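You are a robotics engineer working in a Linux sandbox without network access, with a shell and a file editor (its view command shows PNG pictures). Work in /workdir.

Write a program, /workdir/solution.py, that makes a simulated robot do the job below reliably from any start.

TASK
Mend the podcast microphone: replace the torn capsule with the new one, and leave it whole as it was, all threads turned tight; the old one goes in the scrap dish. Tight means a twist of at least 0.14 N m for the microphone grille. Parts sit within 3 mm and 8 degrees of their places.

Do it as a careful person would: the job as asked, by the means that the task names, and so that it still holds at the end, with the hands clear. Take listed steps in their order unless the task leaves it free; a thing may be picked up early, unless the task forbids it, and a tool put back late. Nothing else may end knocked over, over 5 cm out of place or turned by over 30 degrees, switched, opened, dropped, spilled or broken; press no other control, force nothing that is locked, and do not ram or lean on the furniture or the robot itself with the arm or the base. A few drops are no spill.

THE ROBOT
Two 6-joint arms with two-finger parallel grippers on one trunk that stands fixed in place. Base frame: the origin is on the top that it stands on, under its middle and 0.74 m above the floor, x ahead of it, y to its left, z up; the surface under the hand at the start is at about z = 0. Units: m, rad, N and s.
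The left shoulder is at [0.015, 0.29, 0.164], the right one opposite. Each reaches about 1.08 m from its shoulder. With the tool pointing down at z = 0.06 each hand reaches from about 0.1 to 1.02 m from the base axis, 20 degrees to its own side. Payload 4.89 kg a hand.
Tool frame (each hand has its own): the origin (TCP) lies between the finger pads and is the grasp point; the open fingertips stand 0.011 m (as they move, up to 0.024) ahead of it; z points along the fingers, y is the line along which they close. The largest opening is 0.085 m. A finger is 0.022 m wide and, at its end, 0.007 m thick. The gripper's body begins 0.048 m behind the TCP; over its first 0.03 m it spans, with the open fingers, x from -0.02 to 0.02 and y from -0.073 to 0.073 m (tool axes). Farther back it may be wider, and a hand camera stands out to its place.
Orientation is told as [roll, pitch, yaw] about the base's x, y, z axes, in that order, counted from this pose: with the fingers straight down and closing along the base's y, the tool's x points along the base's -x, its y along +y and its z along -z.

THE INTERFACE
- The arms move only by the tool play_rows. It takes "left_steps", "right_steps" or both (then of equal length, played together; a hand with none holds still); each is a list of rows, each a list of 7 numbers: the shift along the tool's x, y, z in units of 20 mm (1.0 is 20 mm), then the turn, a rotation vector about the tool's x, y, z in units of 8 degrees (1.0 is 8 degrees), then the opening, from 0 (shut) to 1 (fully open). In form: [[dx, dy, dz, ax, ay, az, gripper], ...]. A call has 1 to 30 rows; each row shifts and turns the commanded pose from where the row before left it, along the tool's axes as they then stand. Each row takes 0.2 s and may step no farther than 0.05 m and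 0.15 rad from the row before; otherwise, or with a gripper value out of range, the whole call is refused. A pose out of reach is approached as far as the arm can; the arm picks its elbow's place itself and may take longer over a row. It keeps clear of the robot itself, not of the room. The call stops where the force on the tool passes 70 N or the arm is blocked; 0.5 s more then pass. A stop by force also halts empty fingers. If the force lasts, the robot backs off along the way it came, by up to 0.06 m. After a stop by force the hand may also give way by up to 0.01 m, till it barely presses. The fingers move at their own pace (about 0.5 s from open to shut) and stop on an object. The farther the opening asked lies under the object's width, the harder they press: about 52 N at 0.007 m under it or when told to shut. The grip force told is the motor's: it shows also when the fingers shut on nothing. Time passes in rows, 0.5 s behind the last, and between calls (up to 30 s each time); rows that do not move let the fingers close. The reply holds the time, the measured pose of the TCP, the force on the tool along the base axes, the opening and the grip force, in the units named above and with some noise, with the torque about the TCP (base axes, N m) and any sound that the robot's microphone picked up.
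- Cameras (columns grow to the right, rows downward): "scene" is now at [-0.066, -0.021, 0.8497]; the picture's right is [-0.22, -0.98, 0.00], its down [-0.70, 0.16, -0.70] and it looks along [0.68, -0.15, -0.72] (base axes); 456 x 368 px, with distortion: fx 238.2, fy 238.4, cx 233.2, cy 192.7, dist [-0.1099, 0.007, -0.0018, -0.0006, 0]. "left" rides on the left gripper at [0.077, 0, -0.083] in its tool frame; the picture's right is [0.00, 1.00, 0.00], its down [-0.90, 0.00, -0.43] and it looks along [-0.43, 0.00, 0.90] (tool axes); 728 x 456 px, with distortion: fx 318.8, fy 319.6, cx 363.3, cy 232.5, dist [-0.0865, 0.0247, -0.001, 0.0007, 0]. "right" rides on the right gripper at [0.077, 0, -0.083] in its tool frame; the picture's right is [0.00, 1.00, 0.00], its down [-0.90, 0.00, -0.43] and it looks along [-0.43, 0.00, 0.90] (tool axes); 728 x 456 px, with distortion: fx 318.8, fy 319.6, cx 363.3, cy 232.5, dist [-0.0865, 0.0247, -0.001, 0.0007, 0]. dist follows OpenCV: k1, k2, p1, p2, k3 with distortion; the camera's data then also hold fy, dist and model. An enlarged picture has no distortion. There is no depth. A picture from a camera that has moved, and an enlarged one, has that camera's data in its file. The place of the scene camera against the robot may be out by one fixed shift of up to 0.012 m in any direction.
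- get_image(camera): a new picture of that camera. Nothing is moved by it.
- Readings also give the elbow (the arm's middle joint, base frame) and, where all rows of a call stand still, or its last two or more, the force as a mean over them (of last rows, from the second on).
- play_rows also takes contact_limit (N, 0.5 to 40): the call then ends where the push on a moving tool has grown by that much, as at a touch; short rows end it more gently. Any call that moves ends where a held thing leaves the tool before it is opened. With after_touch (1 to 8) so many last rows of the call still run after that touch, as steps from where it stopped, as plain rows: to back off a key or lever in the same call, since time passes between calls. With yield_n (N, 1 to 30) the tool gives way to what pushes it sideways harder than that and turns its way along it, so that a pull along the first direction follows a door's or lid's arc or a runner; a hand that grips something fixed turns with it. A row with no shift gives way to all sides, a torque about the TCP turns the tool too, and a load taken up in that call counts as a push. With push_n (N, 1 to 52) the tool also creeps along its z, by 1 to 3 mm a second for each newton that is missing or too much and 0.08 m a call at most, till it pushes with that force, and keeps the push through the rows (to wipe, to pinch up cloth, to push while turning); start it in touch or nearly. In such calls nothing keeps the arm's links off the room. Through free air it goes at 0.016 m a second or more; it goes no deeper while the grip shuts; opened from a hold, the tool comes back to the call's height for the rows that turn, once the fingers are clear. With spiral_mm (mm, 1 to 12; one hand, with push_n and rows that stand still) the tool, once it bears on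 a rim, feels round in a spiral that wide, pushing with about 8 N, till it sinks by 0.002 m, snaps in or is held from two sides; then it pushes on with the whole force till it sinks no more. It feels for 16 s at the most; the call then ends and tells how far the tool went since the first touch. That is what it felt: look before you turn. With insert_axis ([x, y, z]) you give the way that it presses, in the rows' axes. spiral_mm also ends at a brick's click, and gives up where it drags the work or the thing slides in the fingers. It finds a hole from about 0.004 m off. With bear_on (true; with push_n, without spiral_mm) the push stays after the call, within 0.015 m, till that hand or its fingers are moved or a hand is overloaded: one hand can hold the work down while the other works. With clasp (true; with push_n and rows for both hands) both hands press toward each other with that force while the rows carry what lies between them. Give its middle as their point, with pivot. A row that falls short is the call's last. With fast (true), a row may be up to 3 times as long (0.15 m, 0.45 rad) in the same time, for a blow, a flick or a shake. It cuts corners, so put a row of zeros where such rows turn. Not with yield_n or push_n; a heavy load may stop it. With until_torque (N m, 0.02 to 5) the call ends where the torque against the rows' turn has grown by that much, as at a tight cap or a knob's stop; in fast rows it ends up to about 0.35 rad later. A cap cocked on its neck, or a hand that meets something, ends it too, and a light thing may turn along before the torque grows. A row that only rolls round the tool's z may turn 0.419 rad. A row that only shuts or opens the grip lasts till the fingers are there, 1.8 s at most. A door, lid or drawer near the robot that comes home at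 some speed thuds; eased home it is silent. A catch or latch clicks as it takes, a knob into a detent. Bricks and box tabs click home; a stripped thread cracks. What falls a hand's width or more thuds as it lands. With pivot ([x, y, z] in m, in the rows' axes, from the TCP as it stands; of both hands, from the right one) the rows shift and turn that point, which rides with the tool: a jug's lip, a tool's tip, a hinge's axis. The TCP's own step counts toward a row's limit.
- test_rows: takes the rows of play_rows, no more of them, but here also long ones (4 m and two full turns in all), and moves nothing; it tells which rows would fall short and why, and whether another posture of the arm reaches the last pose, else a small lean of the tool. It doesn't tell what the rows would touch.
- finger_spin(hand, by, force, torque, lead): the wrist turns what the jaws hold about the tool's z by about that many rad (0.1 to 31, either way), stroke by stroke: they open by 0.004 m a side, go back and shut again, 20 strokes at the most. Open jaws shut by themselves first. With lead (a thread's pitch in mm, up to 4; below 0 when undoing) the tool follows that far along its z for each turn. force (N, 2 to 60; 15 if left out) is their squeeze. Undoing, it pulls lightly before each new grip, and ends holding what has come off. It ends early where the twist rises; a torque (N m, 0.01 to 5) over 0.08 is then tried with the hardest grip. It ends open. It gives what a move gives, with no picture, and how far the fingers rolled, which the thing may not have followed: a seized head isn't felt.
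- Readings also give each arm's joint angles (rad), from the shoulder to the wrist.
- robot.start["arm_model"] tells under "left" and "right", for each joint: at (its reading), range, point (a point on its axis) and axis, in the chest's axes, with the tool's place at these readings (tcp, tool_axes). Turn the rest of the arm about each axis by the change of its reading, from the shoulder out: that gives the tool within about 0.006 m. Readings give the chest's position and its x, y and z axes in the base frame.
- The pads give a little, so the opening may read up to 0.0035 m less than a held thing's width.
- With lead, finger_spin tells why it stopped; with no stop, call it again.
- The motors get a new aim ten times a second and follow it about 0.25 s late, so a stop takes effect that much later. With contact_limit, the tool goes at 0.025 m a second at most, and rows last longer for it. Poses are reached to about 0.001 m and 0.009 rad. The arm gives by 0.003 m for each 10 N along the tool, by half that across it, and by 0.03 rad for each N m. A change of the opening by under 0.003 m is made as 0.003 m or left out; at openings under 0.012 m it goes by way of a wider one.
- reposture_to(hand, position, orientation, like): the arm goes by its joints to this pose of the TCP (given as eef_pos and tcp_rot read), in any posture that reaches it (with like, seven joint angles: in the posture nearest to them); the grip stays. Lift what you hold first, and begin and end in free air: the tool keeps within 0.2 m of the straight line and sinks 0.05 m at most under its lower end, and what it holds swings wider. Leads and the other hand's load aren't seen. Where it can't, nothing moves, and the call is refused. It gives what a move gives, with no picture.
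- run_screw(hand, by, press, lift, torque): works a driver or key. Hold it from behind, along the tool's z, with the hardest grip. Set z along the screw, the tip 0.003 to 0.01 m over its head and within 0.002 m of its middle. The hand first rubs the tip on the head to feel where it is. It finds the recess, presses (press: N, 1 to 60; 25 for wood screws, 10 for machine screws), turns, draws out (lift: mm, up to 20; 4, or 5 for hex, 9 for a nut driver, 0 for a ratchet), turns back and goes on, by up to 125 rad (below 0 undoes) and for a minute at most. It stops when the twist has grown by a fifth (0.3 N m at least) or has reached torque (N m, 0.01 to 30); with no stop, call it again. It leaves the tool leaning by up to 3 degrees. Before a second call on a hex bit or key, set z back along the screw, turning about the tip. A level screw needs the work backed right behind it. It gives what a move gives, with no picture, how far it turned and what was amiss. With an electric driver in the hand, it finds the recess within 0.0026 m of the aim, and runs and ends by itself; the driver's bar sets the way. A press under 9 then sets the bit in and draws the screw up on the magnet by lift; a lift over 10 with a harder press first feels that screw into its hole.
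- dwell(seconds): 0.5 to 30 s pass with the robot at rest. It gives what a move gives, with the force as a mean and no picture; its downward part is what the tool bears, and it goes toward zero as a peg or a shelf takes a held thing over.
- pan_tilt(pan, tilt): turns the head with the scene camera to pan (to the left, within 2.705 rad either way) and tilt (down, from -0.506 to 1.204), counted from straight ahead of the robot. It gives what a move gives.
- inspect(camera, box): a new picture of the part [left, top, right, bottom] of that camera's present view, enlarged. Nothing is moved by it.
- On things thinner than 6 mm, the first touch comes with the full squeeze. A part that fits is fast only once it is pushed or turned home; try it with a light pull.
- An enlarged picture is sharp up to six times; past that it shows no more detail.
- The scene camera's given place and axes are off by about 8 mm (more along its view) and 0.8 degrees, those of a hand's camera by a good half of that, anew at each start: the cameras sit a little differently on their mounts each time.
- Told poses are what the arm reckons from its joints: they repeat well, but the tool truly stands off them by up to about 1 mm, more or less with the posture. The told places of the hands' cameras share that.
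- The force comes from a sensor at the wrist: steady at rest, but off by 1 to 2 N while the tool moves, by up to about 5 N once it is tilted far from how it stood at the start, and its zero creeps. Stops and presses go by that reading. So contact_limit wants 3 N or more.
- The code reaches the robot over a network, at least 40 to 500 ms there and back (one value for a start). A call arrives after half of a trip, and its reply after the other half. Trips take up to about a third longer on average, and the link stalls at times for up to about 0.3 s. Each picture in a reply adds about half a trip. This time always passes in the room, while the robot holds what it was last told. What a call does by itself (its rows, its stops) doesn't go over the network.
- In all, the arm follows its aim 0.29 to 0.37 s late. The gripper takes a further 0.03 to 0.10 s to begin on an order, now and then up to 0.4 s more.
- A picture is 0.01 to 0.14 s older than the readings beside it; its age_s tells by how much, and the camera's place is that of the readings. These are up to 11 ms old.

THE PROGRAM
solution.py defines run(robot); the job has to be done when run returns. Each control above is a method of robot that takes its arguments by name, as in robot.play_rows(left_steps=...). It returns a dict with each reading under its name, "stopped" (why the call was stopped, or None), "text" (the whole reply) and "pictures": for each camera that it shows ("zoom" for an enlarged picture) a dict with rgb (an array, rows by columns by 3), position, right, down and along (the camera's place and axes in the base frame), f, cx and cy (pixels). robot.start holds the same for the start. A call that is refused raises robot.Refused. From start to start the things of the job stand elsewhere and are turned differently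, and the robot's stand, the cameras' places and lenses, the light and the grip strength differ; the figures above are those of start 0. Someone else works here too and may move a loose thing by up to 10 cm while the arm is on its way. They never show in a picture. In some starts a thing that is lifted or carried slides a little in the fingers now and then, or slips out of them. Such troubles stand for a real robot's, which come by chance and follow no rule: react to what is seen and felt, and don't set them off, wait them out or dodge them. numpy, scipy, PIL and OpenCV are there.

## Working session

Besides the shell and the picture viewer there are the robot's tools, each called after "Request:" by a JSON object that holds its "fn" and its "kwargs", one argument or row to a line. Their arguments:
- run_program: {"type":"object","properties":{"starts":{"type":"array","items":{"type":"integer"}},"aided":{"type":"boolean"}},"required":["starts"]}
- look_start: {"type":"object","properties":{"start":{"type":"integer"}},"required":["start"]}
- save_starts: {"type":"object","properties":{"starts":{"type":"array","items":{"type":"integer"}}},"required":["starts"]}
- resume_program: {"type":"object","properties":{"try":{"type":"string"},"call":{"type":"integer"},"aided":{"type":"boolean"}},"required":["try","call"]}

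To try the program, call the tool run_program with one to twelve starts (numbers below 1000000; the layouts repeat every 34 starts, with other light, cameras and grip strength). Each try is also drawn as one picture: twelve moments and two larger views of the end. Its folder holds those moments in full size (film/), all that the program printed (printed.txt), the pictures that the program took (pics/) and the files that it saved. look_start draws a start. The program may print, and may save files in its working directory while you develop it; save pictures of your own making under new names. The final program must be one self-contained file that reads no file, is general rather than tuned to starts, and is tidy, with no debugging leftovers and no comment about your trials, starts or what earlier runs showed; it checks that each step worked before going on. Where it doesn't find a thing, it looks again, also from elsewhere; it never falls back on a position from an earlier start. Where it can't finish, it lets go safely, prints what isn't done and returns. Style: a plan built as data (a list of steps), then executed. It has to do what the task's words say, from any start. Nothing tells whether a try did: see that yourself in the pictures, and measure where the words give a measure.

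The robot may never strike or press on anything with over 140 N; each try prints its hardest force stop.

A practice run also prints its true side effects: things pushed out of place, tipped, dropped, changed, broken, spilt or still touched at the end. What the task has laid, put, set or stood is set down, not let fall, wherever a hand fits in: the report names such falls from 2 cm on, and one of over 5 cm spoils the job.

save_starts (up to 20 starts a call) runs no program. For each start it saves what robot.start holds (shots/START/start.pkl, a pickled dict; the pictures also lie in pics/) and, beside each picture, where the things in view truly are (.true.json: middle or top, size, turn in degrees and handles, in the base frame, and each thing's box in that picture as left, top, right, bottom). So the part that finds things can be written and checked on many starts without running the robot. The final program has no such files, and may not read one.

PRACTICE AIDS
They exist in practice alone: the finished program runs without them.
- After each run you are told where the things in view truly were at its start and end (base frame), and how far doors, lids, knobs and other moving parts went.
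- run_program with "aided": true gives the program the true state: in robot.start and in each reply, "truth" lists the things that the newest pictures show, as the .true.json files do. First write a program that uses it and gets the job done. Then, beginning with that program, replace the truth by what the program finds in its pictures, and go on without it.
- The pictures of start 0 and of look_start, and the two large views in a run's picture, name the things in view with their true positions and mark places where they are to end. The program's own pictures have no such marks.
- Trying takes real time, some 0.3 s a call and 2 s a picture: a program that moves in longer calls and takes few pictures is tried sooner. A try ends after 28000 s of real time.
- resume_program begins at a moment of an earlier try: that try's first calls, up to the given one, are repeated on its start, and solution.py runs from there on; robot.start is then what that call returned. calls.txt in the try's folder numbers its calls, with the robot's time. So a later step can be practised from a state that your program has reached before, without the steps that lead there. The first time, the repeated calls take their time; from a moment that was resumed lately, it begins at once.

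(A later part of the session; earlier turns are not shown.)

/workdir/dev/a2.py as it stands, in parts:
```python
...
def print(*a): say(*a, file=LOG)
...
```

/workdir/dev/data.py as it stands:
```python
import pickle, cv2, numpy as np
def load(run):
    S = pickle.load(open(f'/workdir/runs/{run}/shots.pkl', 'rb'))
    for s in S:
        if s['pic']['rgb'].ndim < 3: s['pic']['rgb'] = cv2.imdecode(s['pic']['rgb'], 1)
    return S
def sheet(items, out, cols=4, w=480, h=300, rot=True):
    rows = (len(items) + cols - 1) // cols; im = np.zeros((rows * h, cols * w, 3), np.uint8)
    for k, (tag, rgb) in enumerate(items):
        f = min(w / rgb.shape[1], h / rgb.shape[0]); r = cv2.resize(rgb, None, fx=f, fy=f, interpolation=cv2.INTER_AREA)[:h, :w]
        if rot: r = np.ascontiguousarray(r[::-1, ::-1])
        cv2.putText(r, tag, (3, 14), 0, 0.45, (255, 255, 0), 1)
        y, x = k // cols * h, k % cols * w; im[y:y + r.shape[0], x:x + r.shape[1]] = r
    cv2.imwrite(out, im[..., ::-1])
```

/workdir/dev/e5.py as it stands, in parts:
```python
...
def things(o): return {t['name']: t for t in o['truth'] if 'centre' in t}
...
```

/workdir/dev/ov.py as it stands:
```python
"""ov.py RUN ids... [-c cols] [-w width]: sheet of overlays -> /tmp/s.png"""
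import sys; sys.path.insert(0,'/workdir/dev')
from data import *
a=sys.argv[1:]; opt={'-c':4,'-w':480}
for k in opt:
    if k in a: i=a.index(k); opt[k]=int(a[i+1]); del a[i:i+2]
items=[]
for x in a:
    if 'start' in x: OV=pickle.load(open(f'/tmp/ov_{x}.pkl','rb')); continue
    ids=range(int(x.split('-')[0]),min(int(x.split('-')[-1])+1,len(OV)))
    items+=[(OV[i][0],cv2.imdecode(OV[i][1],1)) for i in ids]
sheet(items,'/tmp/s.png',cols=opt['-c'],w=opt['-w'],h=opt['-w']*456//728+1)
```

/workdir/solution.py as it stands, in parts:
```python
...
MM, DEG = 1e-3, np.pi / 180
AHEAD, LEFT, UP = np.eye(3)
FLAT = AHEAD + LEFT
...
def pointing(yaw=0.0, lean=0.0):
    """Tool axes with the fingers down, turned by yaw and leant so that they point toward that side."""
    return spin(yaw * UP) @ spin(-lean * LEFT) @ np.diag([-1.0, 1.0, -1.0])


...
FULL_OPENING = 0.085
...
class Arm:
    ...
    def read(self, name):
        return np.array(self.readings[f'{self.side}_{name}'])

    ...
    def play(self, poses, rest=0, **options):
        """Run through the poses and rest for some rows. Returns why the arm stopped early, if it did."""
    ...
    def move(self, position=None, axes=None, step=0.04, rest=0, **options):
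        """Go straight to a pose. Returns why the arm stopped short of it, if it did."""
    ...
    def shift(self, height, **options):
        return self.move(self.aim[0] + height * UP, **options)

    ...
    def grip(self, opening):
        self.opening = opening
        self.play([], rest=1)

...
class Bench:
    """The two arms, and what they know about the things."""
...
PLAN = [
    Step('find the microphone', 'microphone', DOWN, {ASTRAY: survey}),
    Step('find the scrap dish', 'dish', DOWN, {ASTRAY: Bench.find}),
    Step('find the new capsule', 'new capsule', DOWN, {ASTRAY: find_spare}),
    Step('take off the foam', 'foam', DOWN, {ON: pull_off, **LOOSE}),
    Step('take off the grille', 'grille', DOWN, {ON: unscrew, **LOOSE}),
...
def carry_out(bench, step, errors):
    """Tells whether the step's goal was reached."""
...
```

```bash
cd /workdir; cat src/20_things.py src/30_arm.py
```

```text
# ---------------------------------------------------------------- the things of the job

MAT = 0.010            # height of the mat that everything stands on
HOLDER_SEAT = 0.013    # of the new capsule's foot over its holder's
DISH_FLOOR = 0.014
PITCH = 0.001          # of the grille's thread
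LEFT_BAY = 0.15        # the place in the row of parked parts where the hand has room to swing

# A fallen part is laid with its top to the left; then the hand swings it up from the one lean to the other
SWING_YAW, SWING_FROM, SWING_TO = -90 * DEG, 35 * DEG, -40 * DEG

# Where a thing is
ASTRAY = 'not known'
DOWN = 'on the mat'
HELD = 'in the fingers'
TAKEN = 'in the fingers, but not fit to be put on'
ON = 'somehow on the microphone'
FITTED = 'home on the microphone'
SCRAPPED = 'in the dish'

MAT_SHAPE = [Block((-165, -378, 0), (165, 378, 0))]
MIC_SHAPE = [
    Lathe((65, 0, 1), (65, 9.1, 1), (64, 11.5, 0), (11, 11.6, 0), (10.6, 23.8, 0), (16.3, 29.2, 1), (23.7, 42.6, 1),
          (23.7, 103, 1), (23.7, 109.8, 1), (20, 110, 1), (20, 118, 1), (16, 118.2, 1), (16, 127, 0), (14.8, 128, 0)),
    Block((-2.7, -6.2, 128), (2.7, 6.2, 128)),
]
CAPSULE_SHAPE = [
    Raised(Lathe((12.3, -6, 1), (14.3, -4, 0), (14.3, 4, 0), (12.3, 6, 1)), 28.5 * MM, spin(90 * DEG * LEFT)),
    Block((-5.7, -9.7, 8.8), (5.7, 9.7, 15.3)),
    Block((-2.3, -5.7, 0.6), (2.3, 5.7, 8.8)),
]
SCREEN_SHAPE = [Lathe((18.9, 0, 1), (18.9, 4.7, 1), (18.9, 46.9, 0), (17, 50, 1))]
GRILLE_SHAPE = [Lathe((23.7, 0, 1), (23.7, 14.3, 1), (23.7, 60, 0), (21, 66, 1))]
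FOAM_SHAPE = [Lathe((28.6, 0, 1), (30, 4, 0), (30, 52, 0), (29.4, 55.2, 0), (27.3, 59.4, 0), (22.3, 63.2, 0),
                    (18.4, 64, 0))]
DISH_SHAPE = [Block((-39.5, -54.5, 2), (39.5, 54.5, 22))]
HOLDER_SHAPE = [Block((-16, -20, 0), (16, 20, 22))]

# seat: of its foot over the microphone's; hold: of the grasped point over its foot; ahead: of that point before
# the TCP; opening and squeeze: of the fingers; yaw: of the hand that takes it off; lean: of the hand that fits it;
# bay: how far to the left it is parked
CAPSULE = dict(shape=CAPSULE_SHAPE, radius=0.0145, height=0.043, plain=0.38, seat=0.119, hold=0.0285, ahead=0.011,
               opening=0.044, squeeze=0.0, keyed=True)
PARTS = {
    'torn capsule': CAPSULE,
    'new capsule': dict(CAPSULE, lean=30 * DEG),
    'pop screen': dict(shape=SCREEN_SHAPE, radius=0.019, height=0.050, seat=0.118, hold=0.038,
                       opening=0.056, squeeze=0.034, bay=LEFT_BAY),
    'grille': dict(shape=GRILLE_SHAPE, radius=0.024, height=0.066, seat=0.110, hold=0.044,
                   opening=0.062, squeeze=0.042, bay=0.0),
    'foam': dict(shape=FOAM_SHAPE, radius=0.030, height=0.064, seat=0.122, hold=0.031,
                 opening=0.076, squeeze=0.0563, yaw=90 * DEG, bay=-0.105),
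}


class Thing(Body):
    """A body of the scene. It counts as seen where its outline agrees with a picture better than plain."""

    def __init__(self, name, shape, radius, height, plain=0.5, turns=STRAIGHT):
        super().__init__(shape, (*WORKPLACE, MAT), radius=radius, height=height)
        self.name, self.plain, self.turns, self.state = name, plain, turns, ASTRAY

    @property
    def lying(self):
        return self.tilt > 45 * DEG

    @property
    def top(self):
        return self.middle[2] + self.rise(self.axes)

    @property
    def spread(self):
        """The radius of the room that it takes on the mat."""
        return np.hypot(self.radius, self.lying * self.height / 2)

    def rise(self, axes):
        """How high the middle is over the lowest point when the thing has these axes."""
        return abs(axes[2, 2]) * self.height / 2 + apart(axes[:, 2], 0) * self.radius

    def stances(self):
        """The ways to rest on the mat, each as the height of the middle, the axes and the turns to try."""
        return [(MAT + self.height / 2, spin(heading(self.axes) * UP), self.turns)]


class Part(Thing):
    """Something that goes on the microphone, with the way to hold it."""

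    def __init__(self, name, seat, hold, opening, squeeze, ahead=0.0, yaw=0.0, lean=0.0, bay=0.0, keyed=False, **looks):
        super().__init__(name, **looks)
        self.seat, self.hold, self.ahead, self.bay, self.keyed = seat, hold, ahead, bay, keyed
        self.opening, self.squeeze, self.yaw, self.lean = opening, squeeze, yaw, lean
        self.rest = None

    def stances(self):
        lying = MAT + (0.006 if self.keyed else self.radius), spin(90 * DEG * LEFT), turns_about(UP, range(0, 360, 15))
        return [lying] if self.keyed else [(MAT + self.height / 2, np.eye(3), STRAIGHT), lying]

    def grips(self):
        """The tool axes with which it can be taken from the mat, the better ones first."""
        if not self.lying:
            yaws = [heading(self.axes)] if self.keyed else DEG * np.array(sorted(range(-90, 91, 15), key=abs))
            return [pointing(yaw, self.lean) for yaw in yaws]
        axis = self.axes[:, 2]
        yaw = np.arctan2(-axis[1], -axis[0])
        across = [pointing(yaw), pointing(yaw + np.pi)]
        if self.keyed:
            return across
        swinging = [pointing(yaw, SWING_FROM)] if abs(yaw - SWING_YAW) < 30 * DEG else []
        return swinging + [spin(roll) @ axes for roll in turns_about(axis, (0, -20, 20)) for axes in across]

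    def grasp_point(self, axes):
        """Where the TCP of a tool with these axes has to be."""
        point = self.position + self.hold * self.axes[:, 2]
        return point - (max(MAT + 0.024 - point[2], 0.012) if self.lying else self.ahead) * axes[:, 2]


class Microphone(Thing):
    """The microphone with the parts that are known to sit on it."""

    def __init__(self, stack):
        super().__init__('microphone', MIC_SHAPE, radius=0.065, height=0.128)
        self.dress(stack)

    def dress(self, stack):
        self.stack = stack
        self.solids = MIC_SHAPE + [Raised(solid, part.seat) for part in stack for solid in part.solids]
        self.height = max([0.128] + [part.seat + part.height for part in stack])

    def strip(self, part):
        """From now on the part is a body of its own."""
        if part in self.stack:
            self.dress([each for each in self.stack if each is not part])
            part.position, part.axes = self.seat_of(part), self.axes

    def seat_of(self, part):
        return self.position + part.seat * UP

    def at(self, x=0.0, y=0.0, z=0.0):
        """The point so far ahead and to the left of the axis, at height z."""
        return self.position * FLAT + (x, y, z)


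# ---------------------------------------------------------------- moving

FULL_OPENING = 0.085
ROW_SHIFT, ROW_TURN = 0.020, 8 * DEG      # the units of a row
GIVE = 0.6 * MM                           # of the arm, for each newton on the tool
PALM = Block((-22, -75, -150), (22, 75, -40))
CAMERA = Block((55, -30, -110), (100, 30, -65))


def fingers(width):
    inner = width / 2 / MM - 1
    return [Block((-12, y, -50), (12, y + 18, 22)) for y in (inner, -inner - 18)] + \
           [Block((-16, y, -50), (16, y + 34, -12)) for y in (inner + 6, -inner - 40)]


def clearance(position, axes, opening, things):
    """How close a hand in this pose comes to the things, counted up to 15 mm."""
    hull = np.vstack([block.edges(None, 0.01)[0] for block in (PALM, CAMERA, *fingers(opening))])
    return min([0.015] + [-thing.depth(position + hull @ axes.T).max() for thing in things])


class Arm:
    """One arm, moved by poses in the base frame, with its gripper and camera."""

    def __init__(self, robot, side, readings):
        self.robot, self.side, self.readings = robot, side, readings
        self.aim = self.position, self.axes
        self.opening = min(self.width, FULL_OPENING)
        self.load = self.load_pose = None
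        self.zero_push = self.zero_twist = 0.0
        self.mount = Body()
        self.lens = robot.start['pictures'][side]
        self.lens_place = (self.lens['position'] - self.position) @ self.axes
        self.lens_axes = np.array([self.lens[name] for name in ('right', 'down', 'along')]) @ self.axes

    def read(self, name):
        return np.array(self.readings[f'{self.side}_{name}'])

    @property
    def position(self):
        return self.read('eef_pos')

    @property
    def axes(self):
        return Rotation.from_euler('xyz', self.read('tcp_rot')).as_matrix() @ pointing()

    @property
    def width(self):
        return float(self.read('gripper_width'))

    @property
    def push(self):
        """The upward force on the tool, after a call that ended at rest."""
        name = 'mean force' if f'{self.side}_mean force' in self.readings else 'contact_force'
        return self.read(name)[2] - self.zero_push

    @property
    def twist(self):
        return self.read('torque')[2] - self.zero_twist

    def gripping(self):
        """Whether the fingers press on something. A light grip may take a second or third reading to show."""
        for _ in range(2):
            if self.read('gripper_force') <= 0.4:
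                self.play([], rest=1)
        return self.read('gripper_force') > 0.4 and self.width > 0.008

    def wrist(self, axes):
        """How far the wrist is rolled from the middle of its range when the tool has these axes."""
        return wrapped(heading(axes) - self.read('joint angles')[0])

    def gripper(self):
        """Fingers and palm, as far as they hide things."""
        return Body([PALM, *fingers(self.width)], self.position, self.axes)

    def picture(self, point=None, radius=None):
        """An undistorted picture of a ball round the point, or of all that the camera sees."""
        size = np.array(self.lens['rgb'].shape[1::-1])
        box = [0, 0, *size]
        if point is not None:
            x, y, depth = self.lens_axes @ ((point - self.position) @ self.axes - self.lens_place)
            ray = np.array([x, y]) / max(depth, 0.03)
            middle = self.lens['f'] * ray / (1 - self.lens['dist'][0] * ray @ ray) + (self.lens['cx'], self.lens['cy'])
            half = size / 2 * min(2 * self.lens['f'] * radius / max(depth, 0.03) / size[1], 1)
            middle = np.clip(middle, half, size - half)
            box = [*(middle - half), *(middle + half)]
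        return self.robot.inspect(camera=self.side, box=[int(edge) for edge in box])['pictures']['zoom']

    def play(self, poses, rest=0, **options):
        """Run through the poses and rest for some rows. Returns why the arm stopped early, if it did."""
        poses = [*poses] + [poses[-1] if poses else self.aim] * rest
        for first in range(0, len(poses), 30):
            chain = [self.aim] + poses[first:first + 30]
            rows = [np.r_[(b - a) @ a_axes / ROW_SHIFT, Rotation.from_matrix(a_axes.T @ b_axes).as_rotvec() / ROW_TURN,
                          self.opening / FULL_OPENING].round(6).tolist()
                    for (a, a_axes), (b, b_axes) in zip(chain, chain[1:])]
            reply = self.robot.play_rows(**{f'{self.side}_steps': rows}, **options)
            self.readings.update(reply)
            self.aim = (self.position, self.axes) if reply['stopped'] else chain[-1]
            if self.load:
                self.load.position = self.position + self.axes @ self.load_pose[0]
                self.load.axes = self.axes @ self.load_pose[1]
            if reply['stopped']:
                return reply['stopped']
        return None

    def line(self, position, axes, step):
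        """Poses on the straight way to this one, along which the wrist stays in its range."""
        start, start_axes = self.aim
        turn = self.wrist(axes) - self.wrist(start_axes)
        lean = Rotation.from_matrix(spin(-turn * UP) @ axes @ start_axes.T).as_rotvec()
        rows = max(np.linalg.norm(position - start) / step, (abs(turn) + np.linalg.norm(lean)) / 0.145, 1)
        return [(start + share * (position - start), spin(share * turn * UP) @ spin(share * lean) @ start_axes)
                for share in np.linspace(0, 1, int(np.ceil(rows - 1e-6)) + 1)[1:]]

    def move(self, position=None, axes=None, step=0.04, rest=0, **options):
        """Go straight to a pose. Returns why the arm stopped short of it, if it did."""
        position = self.aim[0] if position is None else position
        axes = self.aim[1] if axes is None else axes
        for _ in range(4):
            stop = self.play(self.line(position, axes, step), rest, **options)
            if self.load and not self.gripping():
                raise Setback(f'the {self.load.name} has left the fingers')
            if not stop or 'left the tool' not in stop:
                break
        return stop

    def shift(self, height, **options):
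        return self.move(self.aim[0] + height * UP, **options)

    def go(self, position=None, axes=None, **options):
        """Move through free air."""
        if self.move(position, axes, **options):
            raise Setback(f'the {self.side} hand met something on its way')

    def settle(self, position, axes=None, **options):
        """Go to a pose, come to rest and take out what the readings show to be missing."""
        axes = self.aim[1] if axes is None else axes
        self.go(position, axes, rest=1, **options)
        missing = np.linalg.norm(self.position - position)
        if missing > 0.02:
            self.aim = self.position, self.axes
            raise Setback(f'the {self.side} hand cannot reach its place')
        if missing > 0.5 * MM or Rotation.from_matrix(self.axes @ axes.T).magnitude() > 0.006:
            self.aim = self.position, self.axes
            self.go(position, axes, rest=1)

    def roll(self, angle, pitch=0.0, step=0.4, **options):
        """Roll the downward hand to the left, and follow a thread of this pitch."""
        position, axes = self.aim
        angles = np.linspace(0, angle, int(abs(angle) / step) + 2)[1:]
        return self.play([(position - each / (2 * np.pi) * pitch * axes[:, 2], axes @ spin(-each * UP))
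                          for each in angles], **options)

    def roll_to(self, wrist, **options):
        return self.roll(wrist - self.wrist(self.aim[1]), **options)

    def tare(self):
        self.play([], rest=2)
        self.zero_push += self.push
        self.zero_twist += self.twist

    def strain(self, height):
        """Aim that much higher and tell the upward force on the tool."""
        self.shift(height, rest=2)
        return self.push

    def relax(self):
        """Take the strain off the tool."""
        self.strain(GIVE * self.push)

    def finds_fast(self, pull):
        """Whether what the fingers grip withstands this pull. If not, it stays a little lifted."""
        height = self.position[2]
        for _ in range(12):
            if self.strain(1.2 * MM) < -pull:
                self.relax()
                return True
            if self.position[2] > height + 0.004:
                break
        return False

    def lower(self, foot, limit):
        """Lower the load till it touches or its foot is just under this height. Tells how far over it it stayed."""
        for _ in range(4):
            height = self.load.position[2]
            self.shift(foot - 0.004 - height, step=0.005, contact_limit=limit)
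            if not foot + 0.005 < self.load.position[2] < height - 0.001:
                break
        return self.load.position[2] - foot

    def wiggle(self, force):
        """Press the load down while twisting it a little to and fro."""
        twists = turns_about(UP, (0, 0, 2, 4, 2, 0, -2, -4, -2, 0))
        self.play([self.pose_for(self.load.position, spin(twist) @ self.load.axes) for twist in twists], rest=3,
                  push_n=force, insert_axis=(-UP @ self.axes).round(4).tolist())
        self.aim = self.position - GIVE * self.push * UP, self.axes

    def grip(self, opening):
        self.opening = opening
        self.play([], rest=1)

    def take(self, part, state):
        """From now on the part rides with the tool as it stands."""
        self.load, part.state = part, state
        self.load_pose = (part.position - self.position) @ self.axes, self.axes.T @ part.axes

    def leave(self, state):
        """The load rides with the tool no longer."""
        self.load.state, self.load = state, None

    def pose_for(self, position, axes):
        """The tool's pose that gives its load this one."""
        tool = axes @ self.load_pose[1].T
        return position - tool @ self.load_pose[0], tool

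    def righted(self):
        """The axes of the load when it is upright and the hand faces ahead."""
        axes = upright(self.load.axes)
        return spin(-heading(axes @ self.load_pose[1].T) * UP) @ axes

    def resting(self):
        """The axes that the load is set down with, and the bay for that: upright, swung up or laid ready for it."""
        toward_camera, _, along_fingers = self.load_pose[1][:, 2]
        if along_fingers < -0.8:
            return spin(self.load.yaw * UP) @ self.righted(), self.load.bay
        tool = pointing(SWING_YAW, SWING_TO) if along_fingers < -0.3 else pointing(np.sign(toward_camera) * SWING_YAW)
        return tool @ self.load_pose[1], LEFT_BAY
```

```bash
cd /workdir; ls /tmp/log_036_start65.txt; head -60 /tmp/log_036_start65.txt | cut -c1-200; ls; ls runs 2>/dev/null | tail -3
```

```text
/tmp/log_036_start65.txt
== survey microphone t0.0
   . #1 t3.0 l n11 [0.6007, 0.3993, 0.3604] [0.001, -0.002, -1.573] F [-0.7, -0.5, 0.3] Tz 0.01 w 0.0852 g 0.1  
   . #2 t6.6 r n14 [0.4691, -0.0004, 0.3397] [-0.003, -0.002, 0.001] F [0.1, -0.2, 0.1] Tz -0.02 w 0.0852 g 0.1  
   . #3 t7.9 r n2 [0.4703, -0.001, 0.3397] [-0.003, -0.002, 0.001] F [0.0, -0.4, 0.0] Tz -0.01 w 0.0852 g 0.1  
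  > discover ov[0] microphone ag [0.87] err [4.3 1.7 0.0] yaw 0.0/0 tilt 0.0/0
  > confirm ov[1] microphone ag [0.89] err [4.8 1.8 0.0] yaw 0.0/0 tilt 0.0/0
   . #6 t12.6 r n6 [0.5957, -0.1138, 0.3294] [0.002, 0.003, 0.002] F [-0.2, 0.4, -0.1] Tz 0.0 w 0.0852 g 0.1  
   . #7 t13.9 r n2 [0.5949, -0.1127, 0.33] [0.002, 0.003, 0.002] F [-0.4, -0.1, -0.2] Tz 0.0 w 0.0852 g 0.0  
   . #8 t15.1 r n2 [0.5949, -0.1127, 0.33] [0.002, 0.003, 0.002] F [-0.29, -0.11, -0.22] Tz 0.0 w 0.0852 g 0.1  
   . #10 t17.1 r n3 [0.5945, -0.1124, 0.2502] [0.002, 0.003, 0.002] F [0.0, 0.1, 0.3] Tz 0.03 w 0.0852 g 0.0  
   . #11 t18.4 r n2 [0.5952, -0.1136, 0.2504] [0.0, -0.005, -0.007] F [-0.1, 0.3, 0.1] Tz 0.01 w 0.0852 g 0.1  
   . #12 t20.6 r n7 [0.5954, -0.1136, 0.2502] [0.004, 0.002, -2.102] F [-0.4, 0.0, 0.3] Tz -0.01 w 0.0852 g 0.0  
   . #14 t22.4 r n2 [0.5954, -0.1136, 0.2502] [0.003, 0.002, -2.1] F [-0.29, 0.04, 0.33] Tz 0.0 w 0.0852 g 0.1  
   . #15 t23.6 r n2 [0.5945, -0.1135, 0.2503] [0.003, 0.002, -2.091] F [0.0, -0.1, -0.1] Tz 0.01 w 0.0852 g 0.1  
   . #16 t26.8 r n12 [0.5947, -0.1136, 0.2499] [0.002, 0.001, 2.098] F [0.0, 0.2, 0.0] Tz 0.03 w 0.0852 g 0.2  
   . #18 t28.6 r n2 [0.5947, -0.1136, 0.2499] [0.0, 0.002, 2.096] F [0.05, 0.29, -0.07] Tz 0.02 w 0.0852 g 0.1  
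   . #19 t30.9 r n7 [0.5947, -0.1134, 0.2496] [-0.001, 0.0, 0.0] F [-0.1, 0.0, -0.1] Tz 0.02 w 0.0852 g 0.0  
  > calibrate ov[2, 3, 4, 5] microphone ag [0.92, 0.94, 0.93, 0.93] err [0.3 0.4 0.0] yaw 0.0/0 tilt 0.0/0 mount [-0.2  0.1  4.7]
   . #21 t37.3 l n12 [0.5902, 0.0213, 0.1809] [0.0, -0.962, -1.574] F [-2.4, -0.5, 2.9] Tz 0.29 w 0.0852 g 0.1  
  > calibrate ov[6] microphone ag [0.71] err [0.3 0.4 0.0] yaw 0.0/0 tilt 0.0/0 mount [-6.1 -3.0 -7.5]
  > trace_mat ov[7] ? ag [0.84] [ 528.3 -107.1   10.0]
== find dish t37.3
   . #23 t41.5 l n9 [0.6408, 0.2843, 0.3612] [0.002, -0.007, -1.567] F [-0.6, -0.2, -0.1] Tz -0.01 w 0.0852 g 0.0  
   . #24 t42.9 r n3 [0.5945, -0.1135, 0.3399] [0.0, -0.002, 0.002] F [0.0, 0.0, -0.5] Tz -0.01 w 0.0852 g 0.0  
   . #25 t44.5 r n4 [0.51, -0.115, 0.3395] [-0.001, -0.002, 0.002] F [0.2, -0.2, -0.3] Tz 0.0 w 0.0852 g 0.2  
   . #26 t45.7 r n2 [0.5102, -0.1139, 0.3405] [-0.001, 0.0, 0.002] F [-0.1, -0.2, -0.6] Tz 0.0 w 0.0852 g 0.0  
  > discover ov[8] dish ag [0.73] err [-2.9  2.4 -0.0] yaw 1.4/0 tilt 0.0/0
  > confirm ov[9] dish ag [0.76] err [ 1.2  1.2 -0.0] yaw 0.4/0 tilt 0.0/0
== find_spare new capsule t45.7
   . #29 t49.6 r n2 [0.5102, -0.114, 0.3405] [-0.001, 0.0, 0.002] F [0.15, -0.3, -0.47] Tz 0.0 w 0.0852 g 0.1  
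   . #30 t50.9 r n2 [0.5102, -0.1147, 0.3398] [-0.001, 0.0, 0.002] F [0.0, 0.1, 0.0] Tz 0.01 w 0.0852 g 0.0  
  > discover ov[10] holder ag [0.53] [618.5  85.4  10.0]
  > confirm ov[11] holder ag [0.72] [619.6  86.3  10.0]
== pull_off foam t50.9
   . #33 t55.4 r n12 [0.5899, -0.1147, 0.2458] [0.005, 0.002, 1.566] F [-0.1, -0.1, 0.3] Tz -0.02 w 0.0764 g 0.1  
   . #34 t56.6 r n2 [0.5907, -0.115, 0.2458] [-0.004, 0.002, 1.574] F [-0.3, -0.2, -0.1] Tz 0.01 w 0.0764 g 0.2  
  > confirm ov[12] microphone ag [0.93] err [0.4 0.3 0.0] yaw 0.0/0 tilt 0.0/0
   . #36 t60.6 l n10 [0.59, 0.0214, 0.1811] [0.002, -0.962, -1.574] F [-2.7, 0.1, 2.2] Tz 0.3 w 0.0852 g 0.2  
   . #37 t62.1 l n3 [0.5795, -0.0547, 0.1212] [-0.005, -0.962, -1.391] F [-2.1, 0.1, 2.7] Tz 0.23 w 0.0704 g 0.1  
   . #38 t65.7 l n14 [0.5895, -0.1111, 0.0803] [-0.007, -0.962, -1.391] F [-2.9, 0.6, 2.9] Tz 0.32 w 0.0704 g 0.1  
   . #39 t67.6 l n1 [0.5897, -0.1108, 0.0806] [-0.005, -0.96, -1.393] F [-2.43, 2.52, 2.85] Tz 0.22 w 0.0464 g 37.3  
   . #40 t68.7 l n1 [0.5897, -0.1108, 0.0806] [-0.003, -0.962, -1.395] F [-2.1, 2.7, 6.9] Tz 0.2 w 0.0464 g 37.7  
   . #41 t72.9 r n17 [0.5905, -0.1147, 0.1626] [-0.003, 0.002, 1.574] F [0.0, 0.2, 0.2] Tz 0.0 w 0.0764 g 0.1  
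   . #42 t75.0 r n1 [0.5902, -0.1147, 0.163] [-0.005, 0.002, 1.574] F [-0.5, 0.08, 1.64] Tz 0.03 w 0.0572 g 17.7  
   . #43 t76.6 r n4 [0.5902, -0.1155, 0.1767] [0.0, 0.003, 1.573] F [-1.1, -1.9, -12.9] Tz 0.08 w 0.0572 g 18.3  
   . #44 t78.2 r n4 [0.5906, -0.1154, 0.1989] [-0.003, 0.003, 1.572] F [-3.3, -2.4, -11.4] Tz 0.07 w 0.0572 g 18.3  
   . #45 t79.5 r n2 [0.5903, -0.1152, 0.2096] [-0.005, 0.003, 1.572] F [-3.5, -0.6, -9.9] Tz -0.01 w 0.0576 g 18.4  
   . #46 t80.7 r n2 [0.5911, -0.1147, 0.2267] [-0.015, 0.0, 1.572] F [-0.6, -0.3, 0.9] Tz -0.02 w 0.0536 g 7.3  
   . #47 t81.9 r n2 [0.5904, -0.1148, 0.2347] [-0.002, 0.0, 1.573] F [0.2, 0.3, -0.6] Tz -0.02 w 0.052 g 1.0  
   . #48 t83.1 r n2 [0.5905, -0.1152, 0.2445] [-0.002, 0.0, 1.573] F [0.0, -0.2, -0.3] Tz -0.02 w 0.052 g 1.3  
   . #49 t85.0 r n1 [0.5905, -0.1152, 0.2445] [-0.002, 0.0, 1.573] F [-0.02, -0.1, -0.37] Tz -0.01 w 0.046 g 3.4  
   . #50 t87.3 l n1 [0.5894, -0.1116, 0.0803] [0.002, -0.963, -1.401] F [-2.9, -0.11, 1.82] Tz 0.3 w 0.0748 g 0.1  
   . #51 t88.7 l n2 [0.5799, -0.0551, 0.1182] [0.002, -0.965, -1.4] F [-2.5, -0.7, 2.9] Tz 0.29 w 0.0748 g 0.0  
   . #52 t90.3 l n4 [0.5903, 0.0216, 0.1812] [-0.003, -0.962, -1.571] F [-2.3, 0.3, 2.6] Tz 0.27 w 0.0852 g 0.1  
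   . #53 t91.9 r n4 [0.5902, -0.115, 0.2722] [-0.002, 0.0, 1.573] F [0.0, -0.1, -0.5] Tz 0.01 w 0.046 g 2.5  
  > measure ov[13, 14] mic [ 0.9 -0.6  0.0] y | foam 0.45 [0.5, 0.39] err [6.7 0.1 0.6] yaw 0.0/0 tilt 0.0/1
== park foam t91.9
   . #56 t96.4 r n8 [0.4451, -0.2214, 0.2644] [-0.005, -0.004, 1.573] F [0.2, 0.1, 0.1] Tz 0.01 w 0.046 g 2.9  
   . #57 t97.6 r n2 [0.4453, -0.2201, 0.2656] [-0.003, 0.005, 1.572] F [0.2, 0.3, 0.1] Tz 0.02 w 0.046 g 2.8  
  > confirm ov[15] dish ag [0.77] err [ 0.5 -1.7 -0.0] yaw 0.3/0 tilt 0.0/0
dev
pics
runs
shots
solution.py
src
start0
036_start66
036_start67
036_start68
```

```bash
cd /workdir; sed -n 60,100p /tmp/log_036_start65.txt | cut -c1-200; python3 dev/ov.py 036_start65 15 16 -c 2 -w 700
```

```text
  > confirm ov[15] dish ag [0.77] err [ 0.5 -1.7 -0.0] yaw 0.3/0 tilt 0.0/0
   . #59 t100.4 r n8 [0.4441, -0.2205, 0.0799] [-0.003, 0.005, 1.572] F [-0.3, 0.0, 0.5] Tz 0.0 w 0.046 g 2.7  
   . #60 t101.6 r n2 [0.4453, -0.2206, 0.0797] [-0.005, -0.004, 1.573] F [-0.4, -0.3, 0.4] Tz 0.01 w 0.046 g 2.7  
   . #61 t103.9 r n7 [0.4455, -0.2205, 0.0495] [-0.005, -0.004, 1.573] F [-0.1, -0.1, -0.2] Tz 0.01 w 0.0456 g 2.4  row 7 (right hand): the force on the tool changed by as much as 
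   . #62 t105.3 r n1 [0.4455, -0.2205, 0.0499] [-0.005, -0.004, 1.573] F [-0.03, -0.16, -0.25] Tz 0.01 w 0.0852 g 0.1  
   . #63 t106.7 r n3 [0.4456, -0.2204, 0.1203] [-0.005, -0.004, 1.573] F [0.1, 0.1, -0.1] Tz 0.01 w 0.0852 g 0.1  
  > confirm ov[16] foam ag [0.01] err [ -3.5   7.5 -83.0] yaw -0.0/-11 tilt 0.0/1
!! Setback in the step "take off the foam": the foam is not where it was put.
   . #65 t108.2 r n1 [0.4456, -0.2204, 0.1201] [-0.005, -0.004, 1.573] F [0.09, -0.01, 0.12] Tz 0.0 w 0.0852 g 0.1  
   . #66 t110.6 r n8 [0.4462, -0.2209, 0.2615] [-0.005, -0.004, 1.573] F [-0.2, 0.1, -0.3] Tz 0.01 w 0.0852 g 0.2  
== seek foam t110.6
   . #67 t113.2 l n9 [0.6405, 0.2839, 0.3611] [-0.004, -0.007, -1.574] F [-0.2, -0.5, 0.2] Tz -0.02 w 0.0852 g 0.2  
   . #68 t114.6 r n3 [0.4466, -0.2207, 0.3412] [-0.005, -0.004, 1.573] F [0.2, 0.1, -0.2] Tz -0.04 w 0.0852 g 0.0  
   . #69 t117.9 r n12 [0.5114, -0.1154, 0.3406] [0.0, 0.005, -0.004] F [-0.2, -0.2, 0.6] Tz -0.01 w 0.0852 g 0.0  
   . #70 t119.1 r n2 [0.5102, -0.1164, 0.3408] [0.0, -0.003, -0.004] F [0.0, 0.0, 0.2] Tz 0.01 w 0.0852 g 0.0  
  > discover ov[17] foam ag [0.78] err [ 0.1 -0.8  0.0] yaw -0.0/-11 tilt 0.0/0
  > confirm ov[18] foam ag [0.9] err [ 0.5 -0.4 -0.0] yaw -0.0/-11 tilt 0.0/0
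  > discover ov[19] foam ag [0.6] err [-2.8  2.0 -2.0] yaw 120.3/-11 tilt 90.0/0
  > confirm ov[20] foam ag [0.37] err [-2.3  2.5 -2.0] yaw -59.7/-11 tilt 90.0/0
== unscrew grille t119.1
   . #74 t126.5 r n6 [0.5903, -0.1159, 0.2365] [0.0, -0.003, -0.002] F [-0.5, 0.2, 0.3] Tz 0.01 w 0.0624 g 0.0  
   . #75 t127.7 r n2 [0.5893, -0.1157, 0.2359] [0.0, 0.002, 0.004] F [-0.3, 0.4, 0.1] Tz 0.0 w 0.0624 g 0.0  
  > confirm ov[21] microphone ag [0.9] err [ 1.2 -0.4  0.0] yaw -0.0/0 tilt 0.0/0
   . #77 t131.0 r n7 [0.5899, -0.1159, 0.2358] [-0.002, 0.002, -2.398] F [0.1, 0.2, 0.0] Tz 0.02 w 0.0624 g 0.1  
   . #78 t132.2 r n2 [0.5899, -0.1159, 0.2358] [0.0, 0.002, -2.396] F [0.07, 0.09, 0.01] Tz 0.01 w 0.0624 g 0.0  
   . #79 t136.0 r n15 [0.5894, -0.1157, 0.1639] [0.0, 0.002, -2.396] F [0.2, 0.1, 0.7] Tz 0.01 w 0.0624 g 0.0  
   . #80 t137.9 r n1 [0.5896, -0.1159, 0.1641] [0.0, 0.003, -2.396] F [0.3, -0.07, 0.61] Tz 0.01 w 0.0476 g 22.5  
   . #81 t139.4 r n3 [0.5896, -0.1159, 0.1641] [0.0, 0.003, -2.396] F [0.46, 0.24, -2.25] Tz 0.0 w 0.0476 g 22.5  
   . #82 t140.8 r n3 [0.5896, -0.1159, 0.1641] [0.0, 0.003, -2.396] F [0.53, 0.27, -5.45] Tz 0.01 w 0.0476 g 22.2  
   . #83 t142.2 r n3 [0.5896, -0.1159, 0.1641] [0.0, 0.002, -2.398] F [0.55, 0.35, -8.63] Tz 0.0 w 0.0476 g 22.6  
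   . #84 t143.7 r n3 [0.5896, -0.1159, 0.1641] [0.0, 0.002, -2.398] F [-1.86, -0.62, 2.51] Tz -0.01 w 0.0476 g 22.5  
   . #85 t147.3 r n14 [0.5896, -0.1156, 0.1647] [0.0, 0.0, 3.007] F [0.2, -0.3, 2.9] Tz -0.02 w 0.0476 g 23.0  
   . #86 t148.7 r n3 [0.5896, -0.1156, 0.1647] [0.0, 0.0, 3.005] F [0.48, 0.05, 0.75] Tz 0.03 w 0.0476 g 22.7  
   . #87 t150.2 r n3 [0.5896, -0.1156, 0.1647] [0.0, 0.0, 3.005] F [0.58, 0.27, -2.14] Tz 0.03 w 0.0476 g 22.8  
   . #88 t151.6 r n3 [0.5896, -0.1156, 0.1648] [0.0, 0.0, 3.005] F [0.62, 0.32, -5.34] Tz 0.03 w 0.0476 g 22.8  
   . #89 t153.0 r n3 [0.5896, -0.1156, 0.1648] [0.0, 0.0, 3.005] F [0.63, 0.37, -8.64] Tz 0.02 w 0.0476 g 22.7  
   . #90 t154.4 r n3 [0.5896, -0.1156, 0.1647] [0.002, 0.0, 3.003] F [-1.69, -0.48, 2.35] Tz 0.01 w 0.0476 g 22.8  
   . #91 t155.6 r n1 [0.5896, -0.1156, 0.163] [0.002, 0.0, 3.003] F [-0.31, -0.05, 0.83] Tz 0.02 w 0.0616 g 0.1  
   . #92 t159.3 r n14 [0.5896, -0.1156, 0.1634] [-0.002, 0.002, -2.4] F [-0.3, 0.2, -0.1] Tz 0.0 w 0.0616 g 0.0  
   . #93 t161.3 r n1 [0.59, -0.1157, 0.1633] [0.0, 0.002, -2.4] F [0.04, 0.17, 0.24] Tz 0.01 w 0.0476 g 22.0  
   . #94 t164.9 r n14 [0.5898, -0.1157, 0.1644] [0.0, 0.002, 2.998] F [-0.2, 0.1, -0.2] Tz -0.03 w 0.0476 g 22.4  
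```

View /tmp/s.png

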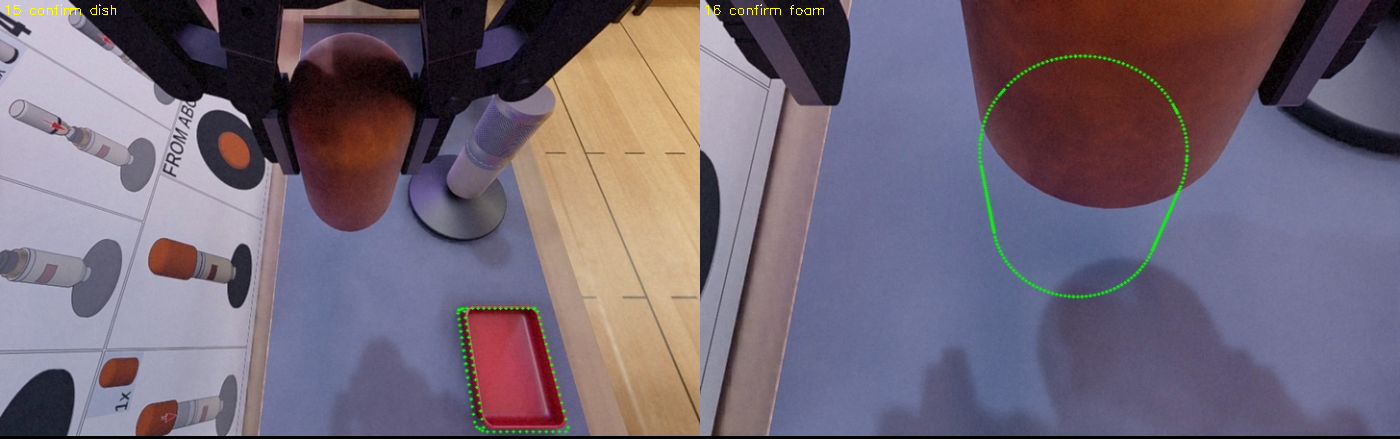

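```bash
cd /workdir; ls runs/036_start65 | head -20; grep -n "^6[0-9]\b" runs/036_start65/calls.txt | head -12 | cut -c1-250; cat dev/held.py | head -40; python3 dev/held.py 036_start65 'foam windscreen' 95 118 2>&1 | tail -20; grep -h "row 7 (right hand): the force" -r runs/036_start65/*.txt | head -3 | cut -c1-400
```

```text
calls.txt
film
film.png
pics
printed.txt
rec.pkl
solution.py
60:60 101.6 s play_rows
61:61 103.9 s play_rows
62:62 105.3 s play_rows
63:63 106.7 s play_rows
64:64 106.9 s inspect
65:65 108.2 s play_rows
66:66 110.6 s play_rows
67:67 113.2 s play_rows
68:68 114.6 s play_rows
69:69 117.9 s play_rows
import pickle,sys,numpy as np,glob
def show(run,name,a,b):
    start,calls=pickle.load(open(f'/workdir/runs/{run}/rec.pkl','rb'))
    for i,(n,k,r) in enumerate(calls,1):
        if n=='play_rows' and a<=r['time']<=b and 'right_steps' in k:
            T={t['name']:t for t in r['truth'] if 'centre' in t}; t=T.get(name)
            print(i,r['time'],len(k['right_steps']),r['right_eef_pos'],r['right_gripper_width'],r['right_gripper_force'],t and (np.round((np.array(t['centre'])-r['right_eef_pos'])*1e3).tolist(),t['tilt']),r.get('heard') or '',(r['stopped'] or '')[:50])
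if __name__=='__main__': show(sys.argv[1],sys.argv[2],float(sys.argv[3]),float(sys.argv[4]))
56 96.4 8 [0.4451, -0.2214, 0.2644] 0.046 2.9 ([-0.0, 0.0, -8.0], 0)  
57 97.6 2 [0.4453, -0.2201, 0.2656] 0.046 2.8 ([-0.0, 0.0, -9.0], 1)  
59 100.4 8 [0.4441, -0.2205, 0.0799] 0.046 2.7 ([-0.0, 1.0, -9.0], 1)  
60 101.6 2 [0.4453, -0.2206, 0.0797] 0.046 2.7 ([-0.0, -0.0, -9.0], 0)  
61 103.9 7 [0.4455, -0.2205, 0.0495] 0.0456 2.4 ([-1.0, -1.0, -6.0], 0)  stopped in row 7 (right hand): the force on the to
62 105.3 1 [0.4455, -0.2205, 0.0499] 0.0852 0.1 ([13.0, 5.0, 5.0], 1)  
63 106.7 3 [0.4456, -0.2204, 0.1203] 0.0852 0.1 ([13.0, 4.0, 5.0], 1)  
65 108.2 1 [0.4456, -0.2204, 0.1201] 0.0852 0.1 ([12.0, 5.0, -78.0], 0)  
66 110.6 8 [0.4462, -0.2209, 0.2615] 0.0852 0.2 ([12.0, 6.0, -220.0], 0)  
68 114.6 3 [0.4466, -0.2207, 0.3412] 0.0852 0.0 ([11.0, 6.0, -299.0], 0)  
69 117.9 12 [0.5114, -0.1154, 0.3406] 0.0852 0.0 ([-53.0, -100.0, -299.0], 0)  
```

```bash
cd /workdir; python3 - <<'E'
import pickle
start,calls=pickle.load(open('runs/036_start65/rec.pkl','rb'))
for i in (61,62,63,65):
    n,k,r=calls[i-1]
    print(i,n,{a:b for a,b in k.items() if a!='right_steps'},k['right_steps'][-1]); print(r['text'][:700]); print([t for t in r['truth'] if 'foam' in t['name']])
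E
cat runs/036_start65/printed.txt
```

```text
61 play_rows {'contact_limit': 3} [0.0, 0.000487, 0.243295, 0.0, 0.0, 0.0, 0.541176]
time: 103.9
left_eef_pos: [0.5904, 0.0213, 0.1812]
left_tcp_rot: [-0.003, -0.962, -1.571]
left_contact_force: [-2.5, 0.4, 2.9]
left_torque: [0.31, -0.19, 0.29]
left_gripper_width: 0.0852
left_gripper_force: 0.1
left_joint angles: [0.122, 0.377, 0.0, 1.906, 2.45, 0.618, -1.363]
left_elbow: [0.214, 0.3939, 0.5589]
right_eef_pos: [0.4455, -0.2205, 0.0495]
right_tcp_rot: [-0.005, -0.004, 1.573]
right_contact_force: [-0.1, -0.1, -0.2]
right_torque: [0.04, 0.01, 0.01]
right_gripper_width: 0.0456
right_gripper_force: 2.4
right_joint angles: [0.162, 0.124, 0.0, 2.297, 2.426, 1.567, -1.41]
right_elbow: [0.111, -0.4052, 0.5859]
right joints allow a turn about the tool's z of: [4.363, -1.571]
chest pos
[{'name': 'foam windscreen', 'centre': [0.445, -0.221, 0.044], 'size': [0.06, 0.06, 0.064], 'yaw': 90.0, 'tilt': 0, 'foot_top_z': [0.012, 0.076]}]
62 play_rows {} [0.0, 0.0, 0.0, 0.0, 0.0, 0.0, 1.0]
time: 105.3
left_eef_pos: [0.5903, 0.0213, 0.1812]
left_tcp_rot: [-0.003, -0.962, -1.571]
left_contact_force: [-2.8, 0.1, 2.8]
left_mean force: [-2.44, 0.24, 2.87]
left_torque: [0.33, -0.22, 0.32]
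left_gripper_width: 0.0852
left_gripper_force: 0.2
left_joint angles: [0.122, 0.377, 0.0, 1.906, 2.45, 0.618, -1.363]
left_elbow: [0.214, 0.3939, 0.5589]
right_eef_pos: [0.4455, -0.2205, 0.0499]
right_tcp_rot: [-0.005, -0.004, 1.573]
right_contact_force: [-0.1, -0.1, -0.5]
right_mean force: [-0.03, -0.16, -0.25]
right_torque: [0.03, 0.0, 0.01]
right_gripper_width: 0.0852
right_gripper_force: 0.1
right_joint angles: [0.162, 0.124, 0.0, 2.297, 2.426, 1.567, -1.41]
right_elbow: [0.111, -0.4052, 0.5859
[{'name': 'foam windscreen', 'centre': [0.458, -0.216, 0.055], 'size': [0.06, 0.06, 0.064], 'yaw': 79.0, 'tilt': 1, 'foot_top_z': [0.023, 0.087]}]
63 play_rows {} [0.0, 0.0, 0.0, 0.0, 0.0, 0.0, 1.0]
time: 106.7
left_eef_pos: [0.5903, 0.0212, 0.1812]
left_tcp_rot: [-0.003, -0.962, -1.571]
left_contact_force: [-2.4, 0.2, 2.8]
left_torque: [0.31, -0.18, 0.28]
left_gripper_width: 0.0852
left_gripper_force: 0.0
left_joint angles: [0.122, 0.377, 0.0, 1.906, 2.45, 0.618, -1.363]
left_elbow: [0.215, 0.394, 0.559]
right_eef_pos: [0.4456, -0.2204, 0.1203]
right_tcp_rot: [-0.005, -0.004, 1.573]
right_contact_force: [0.1, 0.1, -0.1]
right_torque: [0.01, 0.03, 0.01]
right_gripper_width: 0.0852
right_gripper_force: 0.1
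right_joint angles: [0.162, -0.019, 0.0, 2.208, 2.194, 1.567, -1.41]
right_elbow: [0.051, -0.4139, 0.589]
right joints allow a turn about the tool's z of: [4.363, -1.571]
chest positio
[{'name': 'foam windscreen', 'centre': [0.459, -0.216, 0.125], 'size': [0.06, 0.06, 0.064], 'yaw': 79.0, 'tilt': 1, 'foot_top_z': [0.093, 0.158]}]
65 play_rows {} [0.0, 0.0, 0.0, 0.0, 0.0, 0.0, 1.0]
time: 108.2
left_eef_pos: [0.5903, 0.0213, 0.1812]
left_tcp_rot: [-0.003, -0.962, -1.571]
left_contact_force: [-2.4, 0.4, 2.7]
left_mean force: [-2.47, 0.21, 2.88]
left_torque: [0.29, -0.19, 0.29]
left_gripper_width: 0.0852
left_gripper_force: 0.0
left_joint angles: [0.122, 0.377, 0.0, 1.906, 2.45, 0.618, -1.363]
left_elbow: [0.214, 0.394, 0.5591]
right_eef_pos: [0.4456, -0.2204, 0.1201]
right_tcp_rot: [-0.005, -0.004, 1.573]
right_contact_force: [0.1, -0.1, 0.0]
right_mean force: [0.09, -0.01, 0.12]
right_torque: [0.02, 0.02, 0.0]
right_gripper_width: 0.0852
right_gripper_force: 0.1
right_joint angles: [0.162, -0.019, 0.0, 2.208, 2.194, 1.567, -1.41]
right_elbow: [0.051, -0.4139, 0.589]
rig
[{'name': 'foam windscreen', 'centre': [0.458, -0.215, 0.042], 'size': [0.06, 0.06, 0.064], 'yaw': 79.0, 'tilt': 0, 'foot_top_z': [0.01, 0.074]}]
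Setback in the step "take off the foam": the foam is not where it was put.
Setback in the step "put on the foam": the foam does not show as it should in the fingers.
The microphone is mended.
```

```bash
cd /workdir; python3 - <<'E'
import pickle,glob,numpy as np,collections
# every release of the foam on the mat: how it moves in the opening call and the following one
n=0
for f in sorted(glob.glob('runs/0[23]*_start*/rec.pkl')):
    try: start,calls=pickle.load(open(f,'rb'))
    except Exception as e: continue
    prev=None
    rows=[(i,k,r) for i,(nm,k,r) in enumerate(calls,1) if nm=='play_rows' and 'right_steps' in k and 'truth' in r]
    for (i,k,r),(i2,k2,r2),(i3,k3,r3) in zip(rows,rows[1:],rows[2:]):
        g=lambda r:next((np.array(t['centre']) for t in r['truth'] if 'foam' in t['name'] and 'centre' in t),None)
        a,b,c=g(r),g(r2),g(r3)
        if a is None or b is None or c is None: continue
        if r['right_gripper_width']<0.06 and r2['right_gripper_width']>0.07 and r['right_eef_pos'][2]<0.08 and np.linalg.norm(a[:2]-r['right_eef_pos'][:2])<0.02:
            n+=1
            d=(b-a)*1e3; e=(c-b)*1e3
            if np.abs(d).max()>3 or np.abs(e).max()>3: print(f.split('/')[1],i,d.round(),e.round(),(r['stopped'] or '')[17:80], r['right_contact_force'])
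print(n)
E
```

```text
024_start15 54 [  6. -10.   8.] [ 0.  1. 70.] (right hand): the force on the tool changed by as much as was a [-1.2, -0.1, 0.4]
035_start125 59 [  4. -13.  11.] [  1.   1. -12.] (right hand): the force on the tool changed by as much as was a [-0.4, -0.6, 0.3]
036_start65 61 [13.  5. 11.] [ 1.  0. 70.] (right hand): the force on the tool changed by as much as was a [-0.1, -0.1, -0.2]
67
```

```bash
cd /workdir; cat dev/build.sh dev/rec.py; cat > dev/exp_foam.py <<'E'


def run(robot):
    bench, errors = Bench(robot), (Setback, robot.Refused)
    for step in PLAN[:4]:
        carry_out(bench, step, errors)
    hand, foam = bench.hand, bench.things['foam']

    def true():
        t = next(t for t in hand.readings['truth'] if 'foam' in t['name'])
        return np.array(t['centre']), t['tilt']

    rng = np.random.default_rng(1)
    home = true()[0]
    for rep in range(7):
        for w in (0.042, 0.044, 0.046, 0.048, 0.050, 0.052):
            hand.play([], rest=8)
            c, tilt = true()
            if tilt > 20:
                print('fell over'); return
            off = np.r_[rng.uniform(-0.002, 0.002, 2), 0.008 + rng.uniform(-0.004, 0.004)]
            hand.opening = 0.08
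            hand.move(c * FLAT + off * FLAT + 0.11 * UP, pointing(90 * DEG))
            hand.move(c + off, step=0.01, rest=1)
            hand.grip(w)
            hand.move(hand.aim[0] + 0.03 * UP, step=0.02)
            hand.move(home * FLAT + hand.aim[0][2] * UP, rest=1)
            g = hand.read('gripper_force')
            hand.shift(-0.036, step=0.005, contact_limit=3)
            a = true()[0]
            hand.grip(FULL_OPENING)
            b = true()[0]
            hand.move(hand.aim[0] + 0.07 * UP, rest=1)
            d = true()[0]
            print(w, 'g', g, 'jump', np.round((b - a) * 1e3), 'rise', round((d - b)[2] * 1e3), 'HOOK' if np.abs(b - a).max() > 0.005 else '')
E
dev/build.sh dev/exp_foam.py; tail -3 solution.py
```

```text
#!/bin/bash
# build.sh [extra dev files]: without arguments the final program
cd /workdir; cat src/*.py "$@" > solution.py; python3 -m py_compile solution.py && wc -l solution.py; rm -rf __pycache__


# ---- dev wrapper
import pickle, traceback
class Recorder:
    def __init__(s, robot): s.robot, s.start, s.Refused, s.calls = robot, robot.start, robot.Refused, []
    def __getattr__(s, name):
        def call(**k):
            try: r = getattr(s.robot, name)(**k)
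            except s.Refused as e:
                s.calls.append((name, k, str(e))); raise
            q = dict(r); q['pictures'] = {c: {**p, 'rgb': cv2.imencode('.png', p['rgb'])[1]} for c, p in (r.get('pictures') or {}).items()}
            s.calls.append((name, k, q)); return r
        return call
real_run = run
def run(robot):
    rec = Recorder(robot)
    try: real_run(rec)
    except Exception: print(traceback.format_exc()[-900:])
    finally: pickle.dump((robot.start, rec.calls), open('rec.pkl', 'wb'))
1394 solution.py
            hand.move(hand.aim[0] + 0.07 * UP, rest=1)
            d = true()[0]
            print(w, 'g', g, 'jump', np.round((b - a) * 1e3), 'rise', round((d - b)[2] * 1e3), 'HOOK' if np.abs(b - a).max() > 0.005 else '')
```

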